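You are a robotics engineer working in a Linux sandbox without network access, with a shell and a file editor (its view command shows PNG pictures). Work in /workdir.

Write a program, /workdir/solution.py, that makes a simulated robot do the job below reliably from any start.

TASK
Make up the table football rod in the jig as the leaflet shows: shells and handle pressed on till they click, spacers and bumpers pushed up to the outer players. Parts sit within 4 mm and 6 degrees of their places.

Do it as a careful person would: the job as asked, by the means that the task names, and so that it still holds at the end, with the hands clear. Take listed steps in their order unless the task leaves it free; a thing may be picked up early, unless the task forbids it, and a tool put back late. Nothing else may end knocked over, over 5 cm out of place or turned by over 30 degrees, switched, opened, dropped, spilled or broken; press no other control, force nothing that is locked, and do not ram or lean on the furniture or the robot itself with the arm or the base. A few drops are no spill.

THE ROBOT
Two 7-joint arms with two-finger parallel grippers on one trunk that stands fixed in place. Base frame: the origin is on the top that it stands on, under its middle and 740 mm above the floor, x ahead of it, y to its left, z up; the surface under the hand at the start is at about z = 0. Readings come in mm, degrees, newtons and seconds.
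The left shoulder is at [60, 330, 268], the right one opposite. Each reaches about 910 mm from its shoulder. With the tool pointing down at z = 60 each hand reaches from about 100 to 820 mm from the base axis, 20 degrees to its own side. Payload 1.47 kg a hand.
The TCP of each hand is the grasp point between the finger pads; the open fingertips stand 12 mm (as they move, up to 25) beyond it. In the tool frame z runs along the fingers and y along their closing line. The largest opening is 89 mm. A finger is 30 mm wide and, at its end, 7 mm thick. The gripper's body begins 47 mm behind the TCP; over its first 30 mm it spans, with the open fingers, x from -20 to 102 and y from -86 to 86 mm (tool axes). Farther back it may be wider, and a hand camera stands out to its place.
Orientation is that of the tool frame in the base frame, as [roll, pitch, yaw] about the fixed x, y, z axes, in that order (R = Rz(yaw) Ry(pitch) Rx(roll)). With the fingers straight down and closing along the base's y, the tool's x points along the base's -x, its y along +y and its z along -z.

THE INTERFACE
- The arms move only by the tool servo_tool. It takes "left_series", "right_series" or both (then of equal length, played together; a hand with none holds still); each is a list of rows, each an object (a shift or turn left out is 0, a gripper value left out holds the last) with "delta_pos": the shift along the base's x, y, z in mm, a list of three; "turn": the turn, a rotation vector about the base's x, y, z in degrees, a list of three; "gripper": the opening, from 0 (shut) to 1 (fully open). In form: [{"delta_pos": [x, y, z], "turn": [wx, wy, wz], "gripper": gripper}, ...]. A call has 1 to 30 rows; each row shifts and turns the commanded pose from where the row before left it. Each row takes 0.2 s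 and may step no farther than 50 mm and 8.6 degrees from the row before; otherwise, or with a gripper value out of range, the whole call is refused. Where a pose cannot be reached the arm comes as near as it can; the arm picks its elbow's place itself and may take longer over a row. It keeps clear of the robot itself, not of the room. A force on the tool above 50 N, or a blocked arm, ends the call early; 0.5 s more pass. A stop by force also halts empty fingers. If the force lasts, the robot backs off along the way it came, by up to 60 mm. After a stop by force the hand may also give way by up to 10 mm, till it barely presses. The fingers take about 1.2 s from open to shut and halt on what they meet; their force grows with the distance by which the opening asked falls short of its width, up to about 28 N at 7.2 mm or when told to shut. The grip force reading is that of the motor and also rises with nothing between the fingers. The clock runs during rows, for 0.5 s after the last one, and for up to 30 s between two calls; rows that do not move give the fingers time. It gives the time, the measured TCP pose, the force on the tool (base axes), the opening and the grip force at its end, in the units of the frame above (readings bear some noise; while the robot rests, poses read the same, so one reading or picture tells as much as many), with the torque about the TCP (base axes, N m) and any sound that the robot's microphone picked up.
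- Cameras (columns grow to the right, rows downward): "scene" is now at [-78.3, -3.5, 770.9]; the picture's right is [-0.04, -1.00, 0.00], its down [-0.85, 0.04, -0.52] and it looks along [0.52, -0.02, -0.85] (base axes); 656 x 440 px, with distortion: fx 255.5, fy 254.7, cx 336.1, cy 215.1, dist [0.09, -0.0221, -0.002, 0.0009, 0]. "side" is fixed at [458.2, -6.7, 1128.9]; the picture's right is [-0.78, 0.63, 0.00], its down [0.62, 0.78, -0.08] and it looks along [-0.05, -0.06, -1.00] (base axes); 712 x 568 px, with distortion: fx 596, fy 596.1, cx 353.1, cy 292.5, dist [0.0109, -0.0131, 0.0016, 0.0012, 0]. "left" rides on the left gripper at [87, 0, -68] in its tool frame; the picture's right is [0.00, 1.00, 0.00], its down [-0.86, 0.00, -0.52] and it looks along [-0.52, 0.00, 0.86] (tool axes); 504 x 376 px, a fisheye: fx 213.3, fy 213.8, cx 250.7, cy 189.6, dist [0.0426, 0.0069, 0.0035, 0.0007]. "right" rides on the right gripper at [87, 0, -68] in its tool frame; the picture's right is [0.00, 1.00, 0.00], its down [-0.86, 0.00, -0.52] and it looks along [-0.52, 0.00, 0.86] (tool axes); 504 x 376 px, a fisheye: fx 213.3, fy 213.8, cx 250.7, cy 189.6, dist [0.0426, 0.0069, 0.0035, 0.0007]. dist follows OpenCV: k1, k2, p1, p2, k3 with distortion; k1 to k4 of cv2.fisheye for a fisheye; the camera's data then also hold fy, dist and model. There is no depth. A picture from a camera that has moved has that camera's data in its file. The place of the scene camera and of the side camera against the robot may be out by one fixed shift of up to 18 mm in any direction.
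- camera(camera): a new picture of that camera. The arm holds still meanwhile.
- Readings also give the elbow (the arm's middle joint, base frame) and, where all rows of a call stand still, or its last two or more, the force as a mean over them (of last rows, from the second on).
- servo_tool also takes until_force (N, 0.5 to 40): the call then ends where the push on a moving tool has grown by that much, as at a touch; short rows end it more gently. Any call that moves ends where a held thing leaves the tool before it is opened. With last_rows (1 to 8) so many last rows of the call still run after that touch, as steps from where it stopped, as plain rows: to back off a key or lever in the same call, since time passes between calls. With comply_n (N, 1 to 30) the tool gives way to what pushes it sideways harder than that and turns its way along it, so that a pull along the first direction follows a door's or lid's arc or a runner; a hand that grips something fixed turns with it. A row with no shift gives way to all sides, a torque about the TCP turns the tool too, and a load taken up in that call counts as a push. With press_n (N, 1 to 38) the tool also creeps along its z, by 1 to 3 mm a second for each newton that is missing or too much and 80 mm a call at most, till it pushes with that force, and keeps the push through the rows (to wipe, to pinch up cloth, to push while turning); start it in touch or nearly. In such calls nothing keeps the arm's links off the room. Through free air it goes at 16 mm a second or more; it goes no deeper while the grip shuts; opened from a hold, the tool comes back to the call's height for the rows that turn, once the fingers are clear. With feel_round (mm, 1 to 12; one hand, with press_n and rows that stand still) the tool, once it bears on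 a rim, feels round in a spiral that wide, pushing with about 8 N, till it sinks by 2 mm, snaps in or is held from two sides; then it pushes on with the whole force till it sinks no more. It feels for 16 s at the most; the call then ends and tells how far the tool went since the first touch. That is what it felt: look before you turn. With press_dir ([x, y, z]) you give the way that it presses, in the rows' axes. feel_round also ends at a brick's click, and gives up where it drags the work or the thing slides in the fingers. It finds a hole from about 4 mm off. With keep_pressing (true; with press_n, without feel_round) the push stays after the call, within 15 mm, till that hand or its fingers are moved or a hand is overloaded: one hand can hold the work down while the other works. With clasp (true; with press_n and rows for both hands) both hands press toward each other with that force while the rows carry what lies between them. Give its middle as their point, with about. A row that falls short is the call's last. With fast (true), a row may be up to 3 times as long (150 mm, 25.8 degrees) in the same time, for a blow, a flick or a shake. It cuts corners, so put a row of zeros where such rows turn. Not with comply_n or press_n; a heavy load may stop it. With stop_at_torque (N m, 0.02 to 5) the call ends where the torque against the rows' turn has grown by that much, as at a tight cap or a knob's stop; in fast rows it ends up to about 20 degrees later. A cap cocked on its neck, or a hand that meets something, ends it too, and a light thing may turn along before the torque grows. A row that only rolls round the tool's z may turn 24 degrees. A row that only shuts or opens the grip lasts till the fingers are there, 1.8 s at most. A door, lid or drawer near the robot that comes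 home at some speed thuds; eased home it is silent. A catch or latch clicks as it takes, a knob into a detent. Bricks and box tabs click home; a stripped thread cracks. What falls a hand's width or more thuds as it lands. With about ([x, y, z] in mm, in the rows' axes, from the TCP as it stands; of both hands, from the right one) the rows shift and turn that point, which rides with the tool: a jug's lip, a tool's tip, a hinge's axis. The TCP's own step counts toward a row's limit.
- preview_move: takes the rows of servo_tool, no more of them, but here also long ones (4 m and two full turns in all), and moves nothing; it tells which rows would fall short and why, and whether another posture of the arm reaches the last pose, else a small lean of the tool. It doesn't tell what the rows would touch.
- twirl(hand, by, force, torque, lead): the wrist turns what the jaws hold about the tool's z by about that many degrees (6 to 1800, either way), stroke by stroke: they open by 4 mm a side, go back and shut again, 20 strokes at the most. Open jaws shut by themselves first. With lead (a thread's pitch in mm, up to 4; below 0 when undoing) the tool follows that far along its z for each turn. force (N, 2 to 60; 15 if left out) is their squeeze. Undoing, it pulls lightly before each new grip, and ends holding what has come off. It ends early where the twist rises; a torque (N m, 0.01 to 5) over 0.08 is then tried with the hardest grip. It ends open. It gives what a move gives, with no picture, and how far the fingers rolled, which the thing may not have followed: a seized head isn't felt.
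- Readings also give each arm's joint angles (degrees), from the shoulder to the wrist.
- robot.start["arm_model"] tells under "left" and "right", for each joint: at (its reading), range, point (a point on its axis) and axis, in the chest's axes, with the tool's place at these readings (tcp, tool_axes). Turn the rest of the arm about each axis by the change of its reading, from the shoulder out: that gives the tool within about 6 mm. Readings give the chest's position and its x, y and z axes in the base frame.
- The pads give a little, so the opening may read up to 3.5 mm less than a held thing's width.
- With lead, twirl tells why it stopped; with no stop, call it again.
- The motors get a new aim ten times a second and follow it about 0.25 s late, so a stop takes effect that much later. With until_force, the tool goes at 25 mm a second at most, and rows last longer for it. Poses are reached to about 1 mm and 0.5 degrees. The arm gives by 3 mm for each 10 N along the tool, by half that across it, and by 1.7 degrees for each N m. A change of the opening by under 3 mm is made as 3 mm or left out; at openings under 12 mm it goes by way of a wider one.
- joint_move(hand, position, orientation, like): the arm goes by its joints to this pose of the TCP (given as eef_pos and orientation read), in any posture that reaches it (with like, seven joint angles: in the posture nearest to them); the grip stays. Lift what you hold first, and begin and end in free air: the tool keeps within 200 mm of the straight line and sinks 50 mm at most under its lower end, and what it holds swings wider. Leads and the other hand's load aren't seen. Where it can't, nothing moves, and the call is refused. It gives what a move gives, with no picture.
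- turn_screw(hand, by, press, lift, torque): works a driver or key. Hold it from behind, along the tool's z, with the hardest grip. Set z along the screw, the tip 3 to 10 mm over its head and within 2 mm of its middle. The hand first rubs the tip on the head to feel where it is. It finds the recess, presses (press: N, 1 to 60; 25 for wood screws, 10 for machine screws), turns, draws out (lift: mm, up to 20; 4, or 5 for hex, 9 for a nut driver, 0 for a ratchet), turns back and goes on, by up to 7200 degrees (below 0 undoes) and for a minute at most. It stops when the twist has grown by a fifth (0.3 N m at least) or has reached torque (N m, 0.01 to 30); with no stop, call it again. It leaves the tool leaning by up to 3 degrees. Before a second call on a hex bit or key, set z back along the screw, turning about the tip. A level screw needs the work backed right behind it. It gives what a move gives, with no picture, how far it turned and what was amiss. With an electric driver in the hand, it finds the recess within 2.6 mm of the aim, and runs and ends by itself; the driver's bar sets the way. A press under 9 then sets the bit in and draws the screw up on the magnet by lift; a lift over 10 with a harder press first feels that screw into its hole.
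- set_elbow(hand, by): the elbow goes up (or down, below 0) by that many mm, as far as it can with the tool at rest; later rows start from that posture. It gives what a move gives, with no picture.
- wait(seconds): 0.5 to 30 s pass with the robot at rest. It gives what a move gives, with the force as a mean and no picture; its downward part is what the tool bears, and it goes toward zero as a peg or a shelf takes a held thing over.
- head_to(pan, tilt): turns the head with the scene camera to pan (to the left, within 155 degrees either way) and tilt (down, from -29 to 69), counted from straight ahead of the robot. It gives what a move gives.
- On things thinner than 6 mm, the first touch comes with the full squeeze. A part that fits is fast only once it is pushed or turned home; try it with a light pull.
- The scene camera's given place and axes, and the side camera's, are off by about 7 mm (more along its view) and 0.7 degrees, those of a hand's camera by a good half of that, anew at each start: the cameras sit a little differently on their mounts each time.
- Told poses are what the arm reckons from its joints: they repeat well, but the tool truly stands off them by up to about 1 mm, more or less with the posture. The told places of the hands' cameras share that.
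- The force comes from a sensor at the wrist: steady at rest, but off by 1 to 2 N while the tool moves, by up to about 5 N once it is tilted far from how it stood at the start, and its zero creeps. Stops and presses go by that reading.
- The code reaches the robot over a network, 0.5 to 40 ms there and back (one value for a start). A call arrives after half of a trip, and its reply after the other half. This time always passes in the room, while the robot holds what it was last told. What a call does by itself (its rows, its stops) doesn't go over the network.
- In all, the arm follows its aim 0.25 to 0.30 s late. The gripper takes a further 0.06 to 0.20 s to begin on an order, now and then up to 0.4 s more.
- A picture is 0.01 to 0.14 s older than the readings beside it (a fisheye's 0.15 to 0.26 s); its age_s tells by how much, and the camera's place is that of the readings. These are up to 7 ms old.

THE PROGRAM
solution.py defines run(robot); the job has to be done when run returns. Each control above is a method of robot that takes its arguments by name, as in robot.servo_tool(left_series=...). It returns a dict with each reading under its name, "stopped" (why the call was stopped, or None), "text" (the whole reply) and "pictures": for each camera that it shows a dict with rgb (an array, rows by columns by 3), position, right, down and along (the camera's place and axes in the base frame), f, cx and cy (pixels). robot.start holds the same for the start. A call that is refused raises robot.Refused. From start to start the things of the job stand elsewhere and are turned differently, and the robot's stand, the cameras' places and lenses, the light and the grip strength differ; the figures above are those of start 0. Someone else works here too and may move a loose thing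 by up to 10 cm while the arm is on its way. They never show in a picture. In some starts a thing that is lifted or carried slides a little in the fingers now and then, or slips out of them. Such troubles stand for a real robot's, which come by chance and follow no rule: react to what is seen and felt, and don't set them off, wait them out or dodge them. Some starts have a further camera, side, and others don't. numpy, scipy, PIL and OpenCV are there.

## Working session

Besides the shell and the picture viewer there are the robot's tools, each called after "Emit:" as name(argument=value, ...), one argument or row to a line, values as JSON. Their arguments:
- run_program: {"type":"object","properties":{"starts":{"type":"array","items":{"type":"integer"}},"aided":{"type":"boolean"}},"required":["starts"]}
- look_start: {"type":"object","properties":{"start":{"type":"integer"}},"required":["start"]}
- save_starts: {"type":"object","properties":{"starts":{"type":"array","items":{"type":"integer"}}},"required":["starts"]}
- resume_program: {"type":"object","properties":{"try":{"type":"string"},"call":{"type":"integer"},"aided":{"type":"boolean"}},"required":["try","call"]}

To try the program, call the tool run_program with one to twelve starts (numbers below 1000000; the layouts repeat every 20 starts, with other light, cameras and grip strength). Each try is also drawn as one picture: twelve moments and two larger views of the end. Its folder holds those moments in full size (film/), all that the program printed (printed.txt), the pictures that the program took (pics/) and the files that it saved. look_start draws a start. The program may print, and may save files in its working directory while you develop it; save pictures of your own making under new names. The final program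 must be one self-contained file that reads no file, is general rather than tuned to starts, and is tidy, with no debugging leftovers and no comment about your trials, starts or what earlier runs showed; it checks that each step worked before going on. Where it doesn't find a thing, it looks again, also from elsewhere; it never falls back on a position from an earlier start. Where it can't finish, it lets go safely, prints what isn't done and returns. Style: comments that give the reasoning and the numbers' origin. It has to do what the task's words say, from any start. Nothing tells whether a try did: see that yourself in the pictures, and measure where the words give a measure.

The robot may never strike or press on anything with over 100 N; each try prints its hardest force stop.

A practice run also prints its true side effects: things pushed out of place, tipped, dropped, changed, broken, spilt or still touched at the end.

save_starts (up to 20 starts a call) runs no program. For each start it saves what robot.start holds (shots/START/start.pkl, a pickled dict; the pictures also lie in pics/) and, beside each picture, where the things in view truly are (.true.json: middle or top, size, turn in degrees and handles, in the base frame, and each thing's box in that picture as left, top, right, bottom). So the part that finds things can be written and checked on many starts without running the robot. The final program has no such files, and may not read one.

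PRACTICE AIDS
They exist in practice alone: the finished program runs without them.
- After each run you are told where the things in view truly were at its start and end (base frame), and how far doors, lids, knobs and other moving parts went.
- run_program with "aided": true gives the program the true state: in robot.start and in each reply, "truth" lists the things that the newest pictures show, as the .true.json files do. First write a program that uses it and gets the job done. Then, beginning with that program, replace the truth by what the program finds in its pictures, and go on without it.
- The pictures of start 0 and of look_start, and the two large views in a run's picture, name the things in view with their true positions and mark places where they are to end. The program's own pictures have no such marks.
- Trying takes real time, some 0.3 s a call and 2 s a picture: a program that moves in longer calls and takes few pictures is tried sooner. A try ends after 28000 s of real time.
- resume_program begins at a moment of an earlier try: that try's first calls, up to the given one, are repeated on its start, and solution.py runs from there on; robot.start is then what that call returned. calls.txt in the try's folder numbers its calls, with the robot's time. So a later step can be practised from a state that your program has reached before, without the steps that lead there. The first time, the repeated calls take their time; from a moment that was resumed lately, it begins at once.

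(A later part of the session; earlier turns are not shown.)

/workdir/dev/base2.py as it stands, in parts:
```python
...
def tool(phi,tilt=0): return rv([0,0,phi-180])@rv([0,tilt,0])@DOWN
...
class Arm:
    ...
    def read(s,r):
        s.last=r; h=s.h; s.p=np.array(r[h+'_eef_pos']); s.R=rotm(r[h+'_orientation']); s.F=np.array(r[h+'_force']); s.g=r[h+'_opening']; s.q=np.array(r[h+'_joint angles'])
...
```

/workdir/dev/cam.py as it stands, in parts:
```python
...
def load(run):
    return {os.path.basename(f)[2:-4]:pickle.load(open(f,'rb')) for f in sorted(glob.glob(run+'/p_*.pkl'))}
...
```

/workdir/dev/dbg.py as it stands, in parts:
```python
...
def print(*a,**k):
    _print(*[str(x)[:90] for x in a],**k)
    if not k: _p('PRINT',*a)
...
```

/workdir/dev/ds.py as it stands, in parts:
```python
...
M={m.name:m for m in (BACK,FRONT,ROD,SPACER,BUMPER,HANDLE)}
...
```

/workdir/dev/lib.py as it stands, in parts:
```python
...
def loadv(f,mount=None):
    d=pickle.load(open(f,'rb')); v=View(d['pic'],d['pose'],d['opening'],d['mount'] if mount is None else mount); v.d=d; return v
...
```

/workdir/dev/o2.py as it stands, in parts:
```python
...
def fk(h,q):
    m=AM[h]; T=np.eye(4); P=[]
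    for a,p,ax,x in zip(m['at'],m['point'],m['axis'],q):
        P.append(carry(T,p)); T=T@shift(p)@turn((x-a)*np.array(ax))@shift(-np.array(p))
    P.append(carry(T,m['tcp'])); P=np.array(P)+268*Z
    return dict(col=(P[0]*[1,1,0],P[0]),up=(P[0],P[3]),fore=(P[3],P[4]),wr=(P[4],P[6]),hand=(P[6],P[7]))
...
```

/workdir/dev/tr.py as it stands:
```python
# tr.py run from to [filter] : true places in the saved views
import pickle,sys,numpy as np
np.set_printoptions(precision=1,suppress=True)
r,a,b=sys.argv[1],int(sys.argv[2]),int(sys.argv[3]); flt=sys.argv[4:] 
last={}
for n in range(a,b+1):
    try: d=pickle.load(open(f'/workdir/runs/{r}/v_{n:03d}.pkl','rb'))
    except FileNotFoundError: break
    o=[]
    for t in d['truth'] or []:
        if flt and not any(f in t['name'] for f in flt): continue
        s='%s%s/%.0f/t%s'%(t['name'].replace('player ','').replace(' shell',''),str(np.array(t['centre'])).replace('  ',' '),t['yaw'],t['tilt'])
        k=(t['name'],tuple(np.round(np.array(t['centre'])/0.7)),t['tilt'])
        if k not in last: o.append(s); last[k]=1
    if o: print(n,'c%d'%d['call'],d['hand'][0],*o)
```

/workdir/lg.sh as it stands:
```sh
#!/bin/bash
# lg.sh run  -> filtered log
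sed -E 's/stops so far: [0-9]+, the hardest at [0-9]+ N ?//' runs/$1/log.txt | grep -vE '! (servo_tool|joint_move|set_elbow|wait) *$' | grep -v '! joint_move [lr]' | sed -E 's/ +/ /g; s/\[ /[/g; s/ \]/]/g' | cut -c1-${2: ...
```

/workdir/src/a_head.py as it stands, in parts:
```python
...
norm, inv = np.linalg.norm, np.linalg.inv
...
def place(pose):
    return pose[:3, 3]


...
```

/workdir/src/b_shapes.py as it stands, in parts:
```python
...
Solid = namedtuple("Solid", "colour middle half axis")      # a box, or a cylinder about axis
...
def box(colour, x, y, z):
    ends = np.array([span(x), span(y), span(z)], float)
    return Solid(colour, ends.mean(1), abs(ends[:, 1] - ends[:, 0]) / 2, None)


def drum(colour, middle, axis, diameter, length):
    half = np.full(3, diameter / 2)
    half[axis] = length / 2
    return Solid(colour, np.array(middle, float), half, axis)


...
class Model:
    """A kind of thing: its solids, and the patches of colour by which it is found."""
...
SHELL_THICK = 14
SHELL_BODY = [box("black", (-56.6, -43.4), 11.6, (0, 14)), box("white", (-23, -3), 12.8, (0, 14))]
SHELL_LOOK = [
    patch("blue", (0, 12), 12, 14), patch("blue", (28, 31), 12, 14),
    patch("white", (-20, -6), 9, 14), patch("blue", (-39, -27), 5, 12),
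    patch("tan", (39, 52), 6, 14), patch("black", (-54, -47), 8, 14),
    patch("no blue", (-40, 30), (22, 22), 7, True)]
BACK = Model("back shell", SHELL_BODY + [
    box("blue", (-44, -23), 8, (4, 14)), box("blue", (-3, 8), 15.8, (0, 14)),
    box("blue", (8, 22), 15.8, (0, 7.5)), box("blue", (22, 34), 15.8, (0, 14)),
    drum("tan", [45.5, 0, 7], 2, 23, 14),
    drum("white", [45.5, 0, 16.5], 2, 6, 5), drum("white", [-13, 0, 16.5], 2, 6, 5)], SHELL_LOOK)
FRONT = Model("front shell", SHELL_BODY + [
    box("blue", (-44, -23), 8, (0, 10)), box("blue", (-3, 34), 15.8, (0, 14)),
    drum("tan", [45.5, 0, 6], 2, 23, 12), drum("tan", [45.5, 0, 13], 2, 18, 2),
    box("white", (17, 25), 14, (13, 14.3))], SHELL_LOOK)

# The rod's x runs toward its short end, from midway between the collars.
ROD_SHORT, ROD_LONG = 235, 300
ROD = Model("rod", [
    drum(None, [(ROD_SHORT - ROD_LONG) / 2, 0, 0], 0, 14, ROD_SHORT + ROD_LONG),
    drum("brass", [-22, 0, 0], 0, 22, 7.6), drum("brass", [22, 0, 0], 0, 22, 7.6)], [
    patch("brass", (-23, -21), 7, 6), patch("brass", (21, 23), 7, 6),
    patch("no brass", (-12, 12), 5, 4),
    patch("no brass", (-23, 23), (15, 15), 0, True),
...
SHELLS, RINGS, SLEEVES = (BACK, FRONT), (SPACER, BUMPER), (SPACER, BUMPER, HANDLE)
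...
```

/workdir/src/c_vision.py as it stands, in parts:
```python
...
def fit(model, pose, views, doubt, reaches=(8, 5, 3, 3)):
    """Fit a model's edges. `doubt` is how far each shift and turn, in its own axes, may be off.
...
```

```bash
cd /workdir; python3 - <<'E'
s=open('src/b_shapes.py').read()
a=s.index('SHELL_BODY ='); b=s.index('SHELL_LOOK = [')
s=s[:a]+'SHELL_BODY = [box("black", (-56.2, -44), 11.7, (0, 13.7)), box("white", (-23, -2.8), 12.9, (0, 13.6))]\n'+s[b:]
a=s.index('BACK = Model'); b=s.index("# The rod's x runs")
s=s[:a]+'''BACK = Model("back shell", SHELL_BODY + [
    box("blue", (-44, -23), 8, (4, 13.7)), box("blue", (-2.8, 8), 15.7, (0, 13.6)),
    box("blue", (8, 22), 15.7, (0, 7.5)), box("blue", (22, 33), 15.7, (0, 14)),
    drum("tan", [45.5, 0, 7.3], 2, 23, 12.5),
    drum("white", [45.5, 0, 16], 2, 5.4, 4), drum("white", [-13, 0, 16.3], 2, 5.4, 4.6)], SHELL_LOOK)
FRONT = Model("front shell", SHELL_BODY + [
    box("blue", (-44, -23), 7.8, (0, 10)), box("blue", (-2.8, 33), 15.7, (0, 13.6)),
    drum("tan", [45.7, 0, 6], 2, 23, 10.8), drum("tan", [45.6, 0, 12.7], 2, 18, 2.6),
    box("white", (16.5, 24.2), 13.8, (13.6, 14.4))], SHELL_LOOK)

'''+s[b:]
s=s.replace('drum("brass", [-22, 0, 0], 0, 22, 7.6), drum("brass", [22, 0, 0], 0, 22, 7.6)','drum("brass", [-21.6, 0, 0], 0, 21.2, 6.4), drum("brass", [21.6, 0, 0], 0, 21.2, 6.4)')
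open('src/b_shapes.py','w').write(s)
E
cd dev; cat > m3.py <<'E'
from ds import *
D=pickle.load(open('../tmp/ds.pkl','rb'))
for m in SLEEVES: m.solids=[Solid(*s) for s in pickle.load(open(f'../tmp/sol_{m.name[:2]}.pkl','rb'))]
R={}
for d in D:
    if d['name'] not in sys.argv[1:]: continue
    m=M[d['name']]; v=loadv(d['f'],d['mount']); w=d['who']; p=d['prior'].copy()
    if d['s'] in(12,14): p[:3,3]=place(d['true'])
    doubt={'l':LYING*([1,1,1,0,1,.1] if m is ROD or m in RINGS else 1),'s':np.array([3,.3,3,.3,4,.5]),'c':SEATED}[w[0]]
    q,sh=fit(m,p,[v],doubt,(12,8,5,3,3) if w=='sight2' else (8,5,3,3))
    e=inv(d['true'])@q; e=np.r_[place(e),Rotation.from_matrix(e[:3,:3]).as_rotvec(degrees=True)]
    fw=np.sign(v.tool[:3,0]@q[:3,0])
    if d['tilt'] in(0,88,89,90): R.setdefault((d['name'],w,fw),[]).append(np.r_[e,sh])
    if d['tilt'] not in(0,88,89,90) or abs(e[:3]).max()>1.8 or sh<.55: print('  ',d['s'],d['n'],d['name'],w,e.round(1),'%.2f'%sh,'t',d['tilt'])
for k in sorted(R): a=np.array(R[k])[:,[0,1,2,4,5,6]]; print(*k,len(a),a.mean(0).round(1),a.std(0).round(1))
E
export OMP_NUM_THREADS=1; (python3 m3.py 'back shell' spacer bumper > ../tmp/a.txt & python3 m3.py 'front shell' rod handle > ../tmp/b.txt; wait); cat ../tmp/a.txt ../tmp/b.txt | sed -E 's/ +/ /g'
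```

```text
 1 69 spacer sight [ 0.1 0.2 -0.3 0. 1.3 0. ] 0.52 t 90
 1 70 spacer sight2 [-2.1 0. -1.2 0. 6.4 0. ] 0.52 t 90
 1 71 spacer confirm [ 0.1 -1. -0.7 -0. 0. -0.4] 0.40 t 90
 1 75 spacer confirm [ 0.1 1.2 -0.3 0. -0.1 0. ] 0.44 t 90
 1 78 bumper sight2 [-2.7 -0. -1.9 -0. -1.8 0. ] 0.92 t 90
 1 82 bumper sight2 [-2. 0.7 -2.4 0. -1.8 -0. ] 0.76 t 90
 10 40 back shell sight2 [ 0.4 0.2 -1.3 0.1 -0.7 0.2] 0.91 t 1
 10 41 back shell confirm [-2.3 0.1 3.2 -0.3 1.2 0.1] 0.92 t 0
 10 68 spacer sight2 [-2.3 0. -1.2 0. 6.6 0. ] 0.78 t 90
 10 69 spacer confirm [-0. -0.6 0.4 -0. 0.1 -0.9] 0.46 t 90
 10 73 spacer confirm [-0.4 -0. 1.2 0. -0.1 -0.1] 0.44 t 90
 10 75 bumper sight [ 6.3 0.2 4. 0. -1.9 -0. ] 0.61 t 90
 10 76 bumper sight2 [-2.2 0.4 -2.3 -0. -0.6 0. ] 0.92 t 90
 10 84 bumper sight [ 3.9 -0.3 3.6 0. -1.7 0. ] 0.64 t 90
 10 89 bumper sight2 [-2.7 0.1 -1.4 -0. -1.4 0. ] 0.65 t 90
 12 32 back shell sight2 [ 1. -0.8 -0.6 0.1 -0.5 0.4] 0.85 t 1
 14 23 back shell sight [-4.3 -0.1 -0.2 0. 2.8 0.6] 0.35 t 0
 14 26 back shell sight2 [ 1.1 0. -0.3 -0.2 -3.2 -0.1] 0.87 t 3
 15 50 back shell sight2 [ 0.9 -0.1 1.5 0.1 -3.2 -0.3] 0.83 t 3
 15 79 spacer sight [-3.5 -0.4 -2. -0. 6.3 -0. ] 0.58 t 90
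 15 80 spacer sight2 [-2.5 -0. -1.6 0. 4.2 0. ] 0.46 t 90
 15 81 spacer confirm [ 0.3 0.2 1.1 -0. -0.7 0.6] 0.38 t 90
 2 66 spacer confirm [ 0.7 -0.4 0.9 0. -0.7 0.1] 0.44 t 90
 2 82 bumper sight2 [-1.4 -0.2 -1.9 -0. -1.7 0. ] 0.69 t 90
 2 91 bumper sight2 [-1.9 -0.6 -2.1 0. -1.2 -0. ] 0.68 t 90
 3 67 spacer sight [ 0.3 -0.4 0.5 -0. 0. 0. ] 0.00 t 90
 3 68 spacer sight2 [ 0.9 -0.2 0.5 0. 0. 0. ] 0.00 t 90
 3 69 spacer confirm [ 0.4 -0.3 0.4 -0. -0.4 -0.2] 0.44 t 90
 3 73 spacer confirm [ 0. 1. -0. 0. -0.5 -0.7] 0.53 t 90
back shell confirm -1.0 4 [-0.6 0.2 0.9 -0.4 0. 0.9] [1.1 0.5 1.4 0.9 0.2 0. ]
back shell confirm 1.0 29 [-0.1 -0.3 0.2 -0.2 -0.1 0.8] [0.6 0.4 0.5 0.4 0.3 0. ]
back shell locate -1.0 9 [ 0.1 -0.1 -0. -0.2 0. 0.8] [0.7 0.8 0.2 0.2 0.3 0. ]
back shell locate 1.0 40 [-0. -0.1 -0.1 0. -0.1 0.9] [0.6 0.5 0.1 0.1 0.3 0.1]
back shell sight -1.0 9 [ 0.1 0.2 -0.3 -0.3 -0. 0.8] [1.7 0.4 0.4 1.2 0.3 0.2]
back shell sight 1.0 39 [-0.3 -0.1 -0.3 0.3 -0.1 0.9] [0.6 0.5 0.6 0.3 0.3 0.1]
back shell sight2 -1.0 3 [ 0.8 0.1 -0.7 -1. -0. 0.9] [0.3 0.6 0.3 0.4 0.4 0. ]
back shell sight2 1.0 26 [ 0.1 -0.1 0.3 0. -0.1 0.8] [0.6 0.3 0.5 0.3 0.3 0. ]
bumper confirm -1.0 1 [-0.5 -0.5 -0.1 -0.5 -0. 0.8] [0. 0. 0. 0. 0. 0.]
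bumper confirm 1.0 7 [ 0.4 0. 0.7 -0.5 0. 0.7] [0.3 0.5 0.4 0.1 0.4 0. ]
bumper locate -1.0 4 [-0.3 0.3 0.1 0. 0. 0.9] [0.4 0.5 0. 0. 0. 0. ]
bumper locate 1.0 9 [ 0.1 0.1 0.1 -0. 0. 0.9] [0.5 0.3 0.1 0. 0.1 0.1]
bumper sight -1.0 1 [ 1.6 -0.1 -1.7 1.2 0. 0.6] [0. 0. 0. 0. 0. 0.]
bumper sight 1.0 12 [ 0.4 -0.1 0.2 -2.4 0. 0.8] [2.2 0.4 1.6 0.6 0. 0.1]
bumper sight2 -1.0 1 [ 0.7 -0.1 -1.6 2.2 0. 1. ] [0. 0. 0. 0. 0. 0.]
bumper sight2 1.0 12 [-1.7 -0. -1.5 -1.7 0. 0.8] [0.6 0.4 0.6 0.6 0. 0.1]
spacer confirm -1.0 1 [-1.7 0.5 1.8 -0.2 -0.6 0.9] [0. 0. 0. 0. 0. 0.]
spacer confirm 1.0 8 [ 0.2 0. 0.4 -0.3 -0.2 0.4] [0.3 0.7 0.6 0.3 0.4 0. ]
spacer locate -1.0 4 [-0.2 0.6 0.5 -0. -0. 0.8] [0.5 0.4 0. 0. 0. 0.1]
spacer locate 1.0 5 [ 0.2 0.3 0.6 -0. 0. 1. ] [0.3 0.4 0.1 0. 0. 0. ]
spacer sight -1.0 1 [ 0. 0.1 -0. -0.1 0. 0.6] [0. 0. 0. 0. 0. 0.]
spacer sight 1.0 8 [-0.8 -0.2 -0.4 0.9 -0. 0.7] [1.1 0.2 0.7 3.1 0. 0.3]
spacer sight2 -1.0 1 [ 0.6 0.1 -0.4 -0.8 -0. 0.6] [0. 0. 0. 0. 0. 0.]
spacer sight2 1.0 8 [-1.1 -0. -0.7 2.9 0. 0.6] [1.1 0.4 0.6 2.4 0. 0.3]
 1 54 rod sight2 [-1.2 0. -1.8 0. 1.5 0.3] 0.86 t 90
 1 55 rod confirm [-1.2 0.4 -2.6 0. 1.7 0.1] 0.80 t 90
 1 59 front shell confirm [-2. -0.8 2. 0.2 1. 0.2] 0.91 t 0
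 1 62 front shell sight2 [-0.4 -0.2 -0.1 -0.1 4.6 0. ] 0.85 t 5
 1 66 front shell sight2 [-0.9 -0.2 0.2 0. 8. -0.6] 0.83 t 8
 1 86 handle sight2 [ 0.2 0.4 -1.8 -0. 0.3 -1. ] 1.00 t 88
 10 51 rod sight [-0.7 -0.1 -4.9 -0. -4.3 0.4] 0.65 t 90
 11 52 front shell confirm [ 2.3 -0.3 3. 0.2 -2. 0.1] 0.98 t 0
 11 55 front shell sight2 [ 0.7 -0.7 0.2 0.4 -0.1 0.4] 0.94 t 1
 12 69 front shell sight2 [ 0.1 -0.1 0.7 -0.1 7.8 0.1] 0.81 t 7
 12 95 front shell sight2 [-0.2 -0.2 0.2 0.2 5.5 0.1] 0.83 t 4
 15 53 rod sight [-0.5 -0.8 -3.7 0. -4.6 -0.2] 0.65 t 90
 15 55 rod confirm [-1.1 -0.8 -2. -0. 0.4 -0.3] 0.74 t 90
 15 58 front shell sight2 [ 1.7 0.2 -0.2 -0.3 3.4 -0.1] 0.84 t 4
 15 59 front shell confirm [-1.3 -0.3 3.8 -0. 0.8 0.2] 0.92 t 0
 15 63 front shell confirm [ 3.2 -0.5 3. 0.5 -3.9 0. ] 0.91 t 0
 15 77 front shell confirm [ 1.6 -0.4 2.3 0.2 -0.2 -0. ] 0.87 t 0
 17 62 rod sight [-0.8 -0. -2.2 -0. 1.8 -0.1] 0.78 t 90
 17 64 rod confirm [-0.7 -0.4 -2.6 0. 0.8 -0.3] 0.75 t 90
 2 49 front shell sight2 [-1. 0.3 -0.4 -0. 4. -0.3] 0.85 t 4
 2 53 front shell sight2 [ 0.4 0.1 -0.4 -0.3 -0.1 -0.4] 0.85 t 1
 2 57 front shell sight2 [-0.3 -0.5 0.8 0. 3.4 0.1] 0.86 t 4
 3 64 front shell sight2 [-0.6 -1.1 0.3 0.1 2.3 -0.3] 0.82 t 2
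 9 50 rod locate [-0.5 -1.8 0. 0. 0.1 -0.3] 0.87 t 90
 9 51 rod sight [-0.2 -1.9 0.5 0. -0.1 -0.3] 0.76 t 90
 9 52 rod sight2 [-1.1 -1. -6.1 0. -2.9 -0.3] 0.57 t 90
 9 56 front shell sight2 [ 1.1 1.4 0.1 -0. 1.4 -0.1] 0.91 t 2
 9 57 front shell confirm [ 1.9 0.9 -0.3 0.2 -8.9 -1.4] 0.87 t 11
 9 60 front shell sight2 [ 1.2 0. -0.1 0.2 0.2 -0.2] 0.86 t 1
 9 69 front shell sight2 [ 0.6 -0.4 -0.1 0.2 2. 0.1] 0.87 t 3
 9 70 front shell confirm [ 2.8 -0.6 2.1 0.3 -2.6 -0.1] 0.96 t 0
front shell confirm -1.0 3 [-1.6 -0.6 2.4 0.7 0.1 0.9] [0.3 0.2 1. 0.3 0.1 0. ]
front shell confirm 1.0 17 [ 0.8 -0.4 1.3 -0.8 -0. 0.9] [1.3 0.5 0.9 1.3 0.2 0. ]
front shell locate -1.0 8 [ 0.1 0.3 0.1 -0.1 -0.2 0.8] [0.3 0.6 0.2 0.2 0.4 0. ]
front shell locate 1.0 38 [-0. -0.1 -0. -0.1 0. 0.9] [0.5 0.4 0.2 0.2 0.3 0. ]
front shell sight -1.0 8 [ 0.3 0.3 0.1 -0.4 -0.2 0.8] [0.4 0.4 0.3 0.3 0.4 0.1]
front shell sight 1.0 38 [ 0. -0.1 -0.2 -0.2 0. 0.9] [0.6 0.4 0.4 0.3 0.3 0.1]
front shell sight2 -1.0 4 [ 0.9 0.1 -1. -0.9 0.1 0.9] [0.4 0.2 0.4 0.3 0.4 0. ]
front shell sight2 1.0 22 [-0.1 -0.2 0.1 0.4 -0.1 0.8] [0.5 0.5 0.5 0.7 0.3 0. ]
handle locate 1.0 4 [ 0.2 -0.3 -0.1 -0.3 0.4 0.9] [0.2 0.2 0.1 0. 0.4 0. ]
handle sight 1.0 4 [ 0.2 -0.2 -0.2 -0.9 -1. 1. ] [0.1 0.3 0.4 0.2 0.3 0. ]
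handle sight2 1.0 4 [-0.3 -0.1 -1. 0. -1. 1. ] [0.6 0.4 0.6 0.5 0.1 0. ]
rod confirm 1.0 10 [-0.4 -0.4 -1.4 0.4 -0. 0.8] [0.5 0.6 0.7 0.7 0.3 0. ]
rod locate 1.0 10 [-0.1 -0.6 -0. 0. -0.1 0.9] [0.6 0.6 0.1 0. 0.2 0.1]
rod sight 1.0 10 [-0.3 -0.5 -1.2 -0.6 -0.1 0.8] [0.4 0.6 1.8 2. 0.2 0.1]
rod sight2 1.0 10 [-0. -0.4 -1. -0.4 -0.1 0.8] [0.6 0.4 1.8 1.2 0.2 0.1]
```

```bash
cd /workdir; sed -E 's/stops so far: [0-9]+(, the hardest at [0-9]+ N)? ?//; s/hardest press of base, trunk or arm so far: //' runs/014_start17/log.txt | grep -E 'stopped|joint_move [lr]|set_elbow|TAKE' | grep -v PRINT | sed -E 's/ +/ /g' | cut -c1-130 | head -32; cd dev; cat > o4.py <<'E'
from o2 import *
for n in list(range(2,10))+list(range(16,40)):
    d=pickle.load(open(f'../runs/014_start17/v_{n:03d}.pkl','rb'))
    if d['hand']=='right': print(n,'c%d'%d['call'],place(d['pose']),np.array(d['joints']),fk('right',d['joints'])['up'][1])
E
python3 o4.py; cd ..; python3 dev/tr.py 014_start12 44 120 back | cut -c1-150 | head -12
```

```text
c4 12s ! joint_move left
c7 21s ! joint_move right
c13 31s ! joint_move left
c18 40s ! joint_move right
c24 62s ! joint_move right
c36 75s ! joint_move right
c54 100s ! joint_move left
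c64 113s ! joint_move left
c67 117s ! joint_move left
c77 134s ! servo_tool the right forearm leant on something, up to 53 N 53 N stopped in row 4 (right hand): the arm was blocked (fo
c85 145s ! servo_tool the right forearm leant on something, up to 37 N 53 N stopped in row 7 (right hand): the arm was blocked; th
c93 156s ! servo_tool the right forearm leant on something, up to 38 N 53 N stopped in row 8 (right hand): the arm was blocked (fo
c101 168s ! servo_tool the right forearm leant on something, up to 56 N 53 N stopped in row 10 (right hand): the arm was blocked; 
c110 181s ! joint_move right
c117 194s ! joint_move left
c122 196s TAKE left back shell cost 30 [406.7 534.1 0. ] tw 173/0 -> [240.1 59.9 24.2] tw 0/0
c137 238s ! joint_move left
c148 257s ! joint_move right
c150 260s ! servo_tool the right forearm leant on something, up to 40 N 53 N stopped in row 8 (right hand): the arm was blocked; t
c158 273s ! servo_tool the right forearm leant on something, up to 28 N 53 N stopped in row 10 (right hand): the arm was blocked (
c167 286s ! joint_move right
c174 298s ! joint_move left
c180 302s TAKE left back shell cost 32 [501.4 502.4 0. ] tw 172/0 -> [240.1 59.9 24.2] tw 0/0
c200 346s TAKE left back shell cost 26 [153.2 581.9 0. ] tw -159/0 -> [239.7 209.9 24.2] tw 0/0
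c219 378s TAKE left back shell cost 38 [263.9 477.2 0. ] tw -76/12 -> [239.4 359.9 24.2] tw 0/12
c222 384s ! joint_move left
c231 396s ! joint_move left
c241 413s TAKE right front shell cost 26 [ 343.9 -390.7 0. ] tw -23/0 -> [ 358.2 -344.4 0. ] tw -90/0
c252 430s ! joint_move right
c259 446s TAKE left rod cost 17 [374.4 165.4 30. ] tw 88/0 -> [254.7 209.9 38.2] tw 90/0
c270 462s ! joint_move left
c279 472s TAKE left front shell cost 59 [ 225.3 -236.1 0. ] tw -49/12 -> [239.4 359.9 38.2] tw 0/12
2 c19 [ 320. -250.  279.] [ 14. -44.  -7. 147.  10.  76. -83.] [-102. -375.  514.]
3 c21 [320. -30. 280.] [ 24. -25.  17. 134.  21.  61. -59.] [ -17. -348.  555.]
4 c26 [258. 213. 150.] [ 67.  25.   3.  98.  -2.  58. 110.] [ 123. -172.  513.]
5 c29 [258. 172.  80.] [ 66.  24.   3. 111.  -2.  45. 109.] [ 126. -176.  514.]
6 c31 [258. 213. 190.] [55. 35. 17. 75. -2. 84. 35.] [ 168. -150.  479.]
7 c34 [258. 213. 100.] [ 57.  29.  15. 100. -10.  52.  40.] [ 150. -165.  499.]
8 c38 [259. 252.  80.] [ 70.  37.   2.  90.  -2.  53. -38.] [ 134. -124.  470.]
9 c41 [258. 213. 150.] [ 68.  25.   3.  97.  -1.  58. -40.] [ 122. -172.  512.]
19 c74 [319. 172. 280.] [ 61.   7.  -1. 104.   9.  56. -34.] [ 103. -254.  552.]
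20 c76 [320. -78. 280.] [ 54. -32. -14. 140.   5.  61. -50.] [   6. -427.  544.]
21 c82 [320. 172. 280.] [ 59.   7.   2. 104.   9.  57. -34.] [ 105. -253.  552.]
22 c84 [320. -78. 280.] [ 51. -31. -11. 140.   6.  61. -52.] [  -0. -419.  546.]
23 c90 [320. 173. 280.] [ 54.   7.   7. 104.   8.  56. -33.] [ 107. -255.  552.]
24 c92 [321. -78. 280.] [ 46. -30.  -7. 140.   9.  62. -54.] [  -8. -409.  547.]
25 c98 [320. 172. 280.] [ 50.   7.  11. 104.   7.  56. -33.] [ 108. -257.  553.]
26 c100 [320. -78. 280.] [ 42. -31.  -4. 140.  11.  62. -56.] [ -15. -403.  547.]
27 c106 [320. 172. 280.] [ 44.   8.  17. 104.   6.  56. -32.] [ 113. -258.  552.]
28 c108 [320. -78. 280.] [ 34. -30.   2. 139.  15.  63. -59.] [ -26. -386.  547.]
29 c111 [ 321. -328.  280.] [ -1. -44.  -2. 145.   4.  79. -93.] [-106. -328.  515.]
37 c146 [321. 171. 279.] [ 17.   9.  46. 105.   0.  55. -28.] [ 129. -270.  551.]
38 c149 [320. -78. 279.] [ 46. -31.  -7. 140.   9.  61. -54.] [  -9. -410.  546.]
39 c155 [319. 172. 280.] [ 48.   7.  13. 104.   7.  56. -32.] [ 109. -258.  553.]
44 c230 r back[240. 159. 34.]/-90/t0 back[240. 10. 34.]/-90/t0 back[ 241. -140.  34.]/-90/t0
52 c298 r back[240. 160. 34.]/-90/t0
61 c371 r back[241. 160. 34.]/-90/t0 back[240. 11. 34.]/-90/t0 back[ 240. -140.  34.]/-90/t0
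70 c443 r back[240.  9. 34.]/-90/t0 back[ 221. -155.  40.]/-97/t7
```

```bash
cd /workdir; ./lg.sh 014_start12 130 | awk '/^c(39|4[0-4])[0-9]/' | head -24;  ./lg.sh 014_start2 130 | grep -A20 -m1 'TAKE right bumper'
```

```text
c392 653s TAKE right front shell cost 24 [325.6 -344.7 0.] tw 2/0 -> [240.8 159.8 40.8] tw -0/0
c397 660s fit locate front shell [67] [-1.2 0.6 0.5 -0. 0.3 -1.1] share 0.89 like 0.93 err [-1.9 0.3 0.7] 0.1 tilt 0
c399 664s feel r [-0. -0. -28.] 8 -> False went [0.1 0.1 -27.8] at [303.3 -345. 28.8] F [0.6 0.8 0.6] g 39.2
c401 665s fit sight front shell [68] [0.9 -0.2 2.5 0.1 -0.9 -0.5] share 0.77 like 0.83 err [-1.1 0.2 3.2] 0.6 tilt 0
c406 674s fit sight front shell [69] [-0.7 0. -0.9 0. 6.7 0.3] share 0.75 like 0.61 err [-0.3 0.1 2.4] 0.3 tilt 7
c408 676s feel r [0. 0. -16.] 3.5 -> True went [0. -0.9 -0.5] at [217.6 159.2 83.5] F [0.8 0.7 1.1] g 26.0
c410 678s feel r [0. 0. -16.] 3.5 -> True went [-0.1 -0.1 -0.5] at [216.8 159.5 83.3] F [0.7 0.6 1.6] g 26.0
c412 681s feel r [0. 0. -16.] 3.5 -> True went [-0.3 0.1 1.] at [217.8 159.5 83.3] F [0.4 1.1 1.5] g 26.0
c414 683s feel r [0. 0. -16.] 3.5 -> True went [0.1 -0.5 1.1] at [217.2 159.9 83.4] F [0.5 0.5 1.5] g 26.0
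c416 685s feel r [0. 0. -16.] 3.5 -> True went [-0.4 0.3 1.2] at [216.7 158.7 83.5] F [0.8 0.7 2.1] g 26.0
c418 687s feel r [0. 0. -16.] 3.5 -> True went [-0.4 0.1 0.9] at [214.7 159.5 83.2] F [0.5 0.4 2.] g 26.0
c420 689s feel r [0. 0. -16.] 3.5 -> True went [0. -0.2 1.6] at [219.1 159.2 83.9] F [0.2 0.5 2.9] g 26.0
c422 691s feel r [0. 0. -16.] 3.5 -> True went [0.9 -0.2 1.5] at [219. 160.2 83.8] F [0.3 0.5 1.5] g 26.0
c424 694s feel r [0. 0. -16.] 3.5 -> True went [-1.5 -0.4 0.] at [215.8 158.8 83.7] F [0.9 0.4 1.5] g 26.0
c426 696s feel r [0. 0. -16.] 3.5 -> True went [-0.5 -0.5 1.1] at [217.6 157.9 83.4] F [0.5 0.4 1.6] g 26.0
c428 698s feel r [0. 0. -16.] 3.5 -> True went [-0.2 -0.4 0.] at [216.3 160.7 83.7] F [0.6 0.7 1.9] g 26.0
c430 700s feel r [0. 0. -16.] 3.5 -> True went [-0.4 -0.2 1.1] at [216.7 161.2 83.4] F [0.8 0.6 1.5] g 26.0
c432 702s feel r [0. 0. -16.] 3.5 -> True went [0.6 0.1 1.1] at [217.7 157.5 83.4] F [0.5 0.9 1.3] g 26.0
c432 702s PRINT Looking again: the front shell does not drop into its seat.
c438 713s feel r [-0. -0. -30.] 4 -> True went [-0.5 -0.3 -22.8] at [300.8 -345.6 31.3] F [0.5 0.8 1.2] g 26.0
c337 593s TAKE right bumper cost 31 [426.2 66.7 25.] tw 90/0 -> [204.8 150.6 38.] tw 90/0
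c341 602s fit locate bumper [67] [-6.7 -0.5 -0.3 -0. 0. -0.1] share 0.97 like 0.81 err [-0.5 -1. -0.3] 88.9 tilt 90
c343 605s feel r [-0. -0. -28.] 8 -> False went [0.6 -0. -28.1] at [427.1 71. 38.6] F [-0.3 0.1 0.2] g 43.6
c345 606s fit sight bumper [68] [1.8 -0.1 -2. -0. 1.2 -0.] share 0.44 like 0.63 err [-0.2 -2.8 -3.3] 78.9 tilt 90
c350 614s fit sight bumper [69] [3.7 -0. -2.8 -0. 2.6 -0.] share 1.00 like 0.64 err [-0.2 -4.1 -4.7] -84.0 tilt 90
c352 618s feel r [0. -22. 0.] 5 -> True went [-0.6 -14.6 -0.5] at [203.6 207.8 52.] F [-0.1 1.6 -0.7] g 29.2
c354 622s feel r [0. -22. 0.] 5 -> False went [0.8 -22.5 0.] at [205. 199.9 50.5] F [-0.1 0.3 0.5] g 29.6
c355 626s feel r [0. -49. 0.] 6 -> False went [0.4 -47.1 0.9] at [204.6 153.3 51.4] F [0.5 5.7 -1.] g 29.6
c358 630s fit confirm bumper [70] [2.4 0.2 -4.2 0. -1.1 0.5] share 0.81 like 0.83 err [-0.6 -1.3 -3.1] 88.6 tilt 90
c360 630s TAKE right bumper cost 42 [425.9 -206.7 25.] tw 90/0 -> [205.1 -231.4 38.] tw 90/15
c364 636s fit locate bumper [71] [-3.7 0.8 -0.3 0. 0. -0.] share 0.83 like 0.81 err [-0.1 -0.8 -0.3] 89.9 tilt 90
c366 640s feel r [-0. -0. -28.] 8 -> False went [-0.4 -0.4 -29.4] at [425.5 -212.2 37.4] F [-0.1 -0.4 0.2] g 43.6
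c368 641s fit sight bumper [72] [-2.4 -0. -3. -0. -1.4 -0.] share 0.77 like 0.62 err [-0.4 -3.3 -3.3] 80.9 tilt 90
c373 648s fit sight bumper [73] [-4.3 0. -4.3 0. -1.3 -0.] share 0.67 like 0.61 err [-1.3 -4.2 -4.2] 89.9 tilt 90
c375 652s feel r [-0. 22. 0.] 5 -> True went [0.1 13.4 -0.3] at [208.9 -353.8 51.] F [0. -0.7 0.3] g 29.2
c377 656s feel r [-0. 22. 0.] 5 -> True went [0.7 13.8 0.6] at [209. -353.4 50.] F [0. -0.4 0.6] g 29.6
c379 660s feel r [-0. 22. 0.] 5 -> True went [-0. 12.3 -0.9] at [209.3 -354.9 52.4] F [0. -0.9 -0.8] g 29.6
c381 663s feel r [-0. 22. 0.] 5 -> True went [-0.3 11.6 0.3] at [206.6 -355.6 52.1] F [0. -2.1 0.2] g 29.6
c383 667s feel r [-0. 22. 0.] 5 -> True went [-0.2 13.6 0.1] at [210.5 -353.6 50.9] F [-0.5 -0.1 -0.1] g 29.6
c385 670s feel r [-0. 22. 0.] 5 -> True went [-0.2 11.8 0.] at [207.6 -355.4 47.5] F [-0.8 -1.3 -0.1] g 29.6
c387 674s feel r [-0. 22. 0.] 5 -> True went [-0.1 11.6 0.1] at [209.7 -355.6 55.3] F [-0.6 -1.4 0.3] g 29.6
```

```bash
cd /workdir; cat > solution.py <<'E'
import numpy as np
np.set_printoptions(precision=1,suppress=True)
def run(robot):
    h='right'; S={}
    def T(t): return ['%s%s/%.0f/t%s'%(x['name'][7:10],np.array(x['centre']),x['yaw'],x['tilt']) for x in t or [] if 'steel' in x['name'] or ('bumper' in x['name'] and x['centre'][1]<-100)]
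    def do(rows,**k):
        r=robot.servo_tool(right_series=rows,**k); S['p']=np.array(r[h+'_eef_pos']); S['r']=r; return r
    def show(tag):
        r=S['r']; print(tag,r['clock'],S['p'],np.array(r[h+'_force']),*T(r['truth']),*[l[:260] for l in r['text'].split('\n') if not l.startswith(('clock','left_','right_','chest','head ','every row','left j','right j')) and 'as was asked' not in l])
    do([{}]); show('0'); p0=np.array([207.5,-361,50.5])
    for i,(dx,dz,F) in enumerate(((2,0,6),(0,-3,6),(-2,2.5,8),(3,2,4),(-1.5,-1,4))):
        do([{'delta_pos':list(p0+[dx,0,dz]-S['p'])},{}])
        do([{'delta_pos':[0,1.5,0]}]*10,until_force=3); show('touch')
        r=do([{}]*30,press_n=F,press_dir=[0,1,0],feel_round=5); show('round')
        if i==0: print([k for k in r if not k.startswith(('left','right'))],r['stopped'])
        n=int((S['p'][1]-p0[1])/5)+1
        do([{'delta_pos':[0,(p0[1]-S['p'][1])/n,0]}]*n+[{}])
    show('end')
E
```

```text
(no output)
```

Emit:
resume_program(
  try="014_start2",
  call=373,
  aided=true,
)

```text
start 2: the program ran to its end; ended at 741 s after 21 calls; force stops 0; side effects: rod bumper is still touched; picture: runs/020_start2/film.png
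truly, at the start (base frame, mm): player back shell middle [287.0, 316.0, 10.0], turned -79.0 degrees; player back shell middle [452.0, 284.0, 10.0], turned 36.0 degrees; player back shell middle [160.0, 237.0, 10.0], turned -100.0 degrees; steel rod middle [331.0, -19.0, 30.0], turned 1.0 degrees; nylon spacer middle [428.0, 123.0, 22.0], turned 90.0 degrees; rubber bumper middle [427.0, 68.0, 25.0], turned 90.0 degrees; nylon spacer middle [427.0, -152.0, 22.0], turned 90.0 degrees; rubber bumper middle [427.0, -207.0, 25.0], turned 90.0 degrees; player front shell middle [419.0, -409.0, 7.0], turned -38.0 degrees; player front shell middle [225.0, -324.0, 7.0], turned 157.0 degrees; player front shell middle [249.0, -593.0, 7.0], turned 84.0 degrees; rod handle middle [427.0, -44.0, 27.0], turned -90.0 degrees; leaflet middle [577.0, -30.0, 133.0], turned -94.0 degrees; grooved batten middle [427.0, -42.0, 6.0], turned -90.0 degrees; rod rest middle [331.0, -17.0, 16.0], turned -89.0 degrees
truly, at the end (base frame, mm): player back shell middle [191.0, 110.0, 34.0], turned -90.0 degrees; player back shell middle [190.0, -191.0, 34.0], turned -90.0 degrees; player back shell middle [191.0, -39.0, 34.0], turned -90.0 degrees; steel rod middle [205.0, -71.0, 38.0], turned 0.0 degrees; nylon spacer middle [206.0, 136.0, 37.0], turned 180.0 degrees; rubber bumper middle [206.0, 155.0, 37.0], turned 2.0 degrees; nylon spacer middle [204.0, -213.0, 37.0], turned 180.0 degrees; rubber bumper middle [203.0, -356.0, 37.0], turned -175.0 degrees; player front shell middle [191.0, 110.0, 45.0], turned -90.0 degrees; player front shell middle [190.0, -191.0, 45.0], turned -90.0 degrees; player front shell middle [191.0, -39.0, 45.0], turned -90.0 degrees; rod handle middle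 [426.0, -44.0, 27.0], turned -90.0 degrees; rod rest middle [332.0, -17.0, 16.0], turned -89.0 degrees; grooved batten middle [427.0, -42.0, 6.0], turned -90.0 degrees
0 649.0 [ 208.6 -367.4   51.9] [-0.4 -0.6  0.1] od[205. -75.  38.]/0/t90 bum[ 205. -363.   39.]/180/t90
touch 652.6 [ 210.  -346.1   50.1] [ 0.  -0.3  0.3] od[205. -70.  38.]/0/t90 bum[ 207. -341.   37.]/180/t90
round 665.1 [ 209.8 -289.    49.8] [ 0.  -0.4  0.5] od[205. -70.  38.]/0/t90 bum[ 206. -284.   37.]/180/t90
['stopped', 'text', 'clock', 'chest position', 'chest axes', 'truth', 'pictures'] None
touch 671.5 [ 207.8 -355.7   47.5] [-0.3 -1.3  0.2] od[205. -70.  38.]/0/t90 bum[ 204. -351.   35.]/180/t90
round 687.3 [ 205.8 -308.2   50.3] [-0.1 -0.5  0.1] od[205. -70.  38.]/0/t90 bum[ 203. -304.   37.]/-179/t90 the right tool went since the first touch: [-1.9, 47.2, 1.7]
touch 693.0 [ 205.2 -355.5   53.2] [-0.3 -0.7  0.3] od[205. -70.  38.]/0/t90 bum[ 202. -351.   40.]/-179/t90
round 705.4 [ 205.7 -310.8   50.3] [ 0.3 -0.2  0.7] od[205. -70.  38.]/0/t90 bum[ 203. -306.   37.]/-179/t89 the right tool went since the first touch: [0.2, 44.4, -3.4]
touch 711.0 [ 210.5 -355.6   52.1] [-0.6 -1.   0. ] od[205. -70.  38.]/0/t90 bum[ 207. -351.   39.]/-177/t89
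round 723.3 [ 208.5 -308.1   50.9] [-0.1 -0.7 -0.2] od[205. -70.  38.]/0/t90 bum[ 205. -304.   38.]/-174/t88 the right tool went since the first touch: [-2.5, 47.4, -1.3]
touch 728.9 [ 205.8 -355.4   49.5] [-0.5 -1.6  0.3] od[206. -70.  38.]/0/t90 bum[ 203. -351.   37.]/-175/t88
round 738.5 [ 207.  -311.7   50.5] [-0.7 -0.4  1.2] od[205. -70.  38.]/0/t90 bum[ 204. -307.   37.]/-175/t88 the right tool went since the first touch: [0.9, 43.6, 0.9]
end 741.3 [ 206.5 -360.5   50.1] [-0.2 -0.4  0.5] od[205. -71.  38.]/0/t90 bum[ 203. -356.   37.]/-175/t88
```

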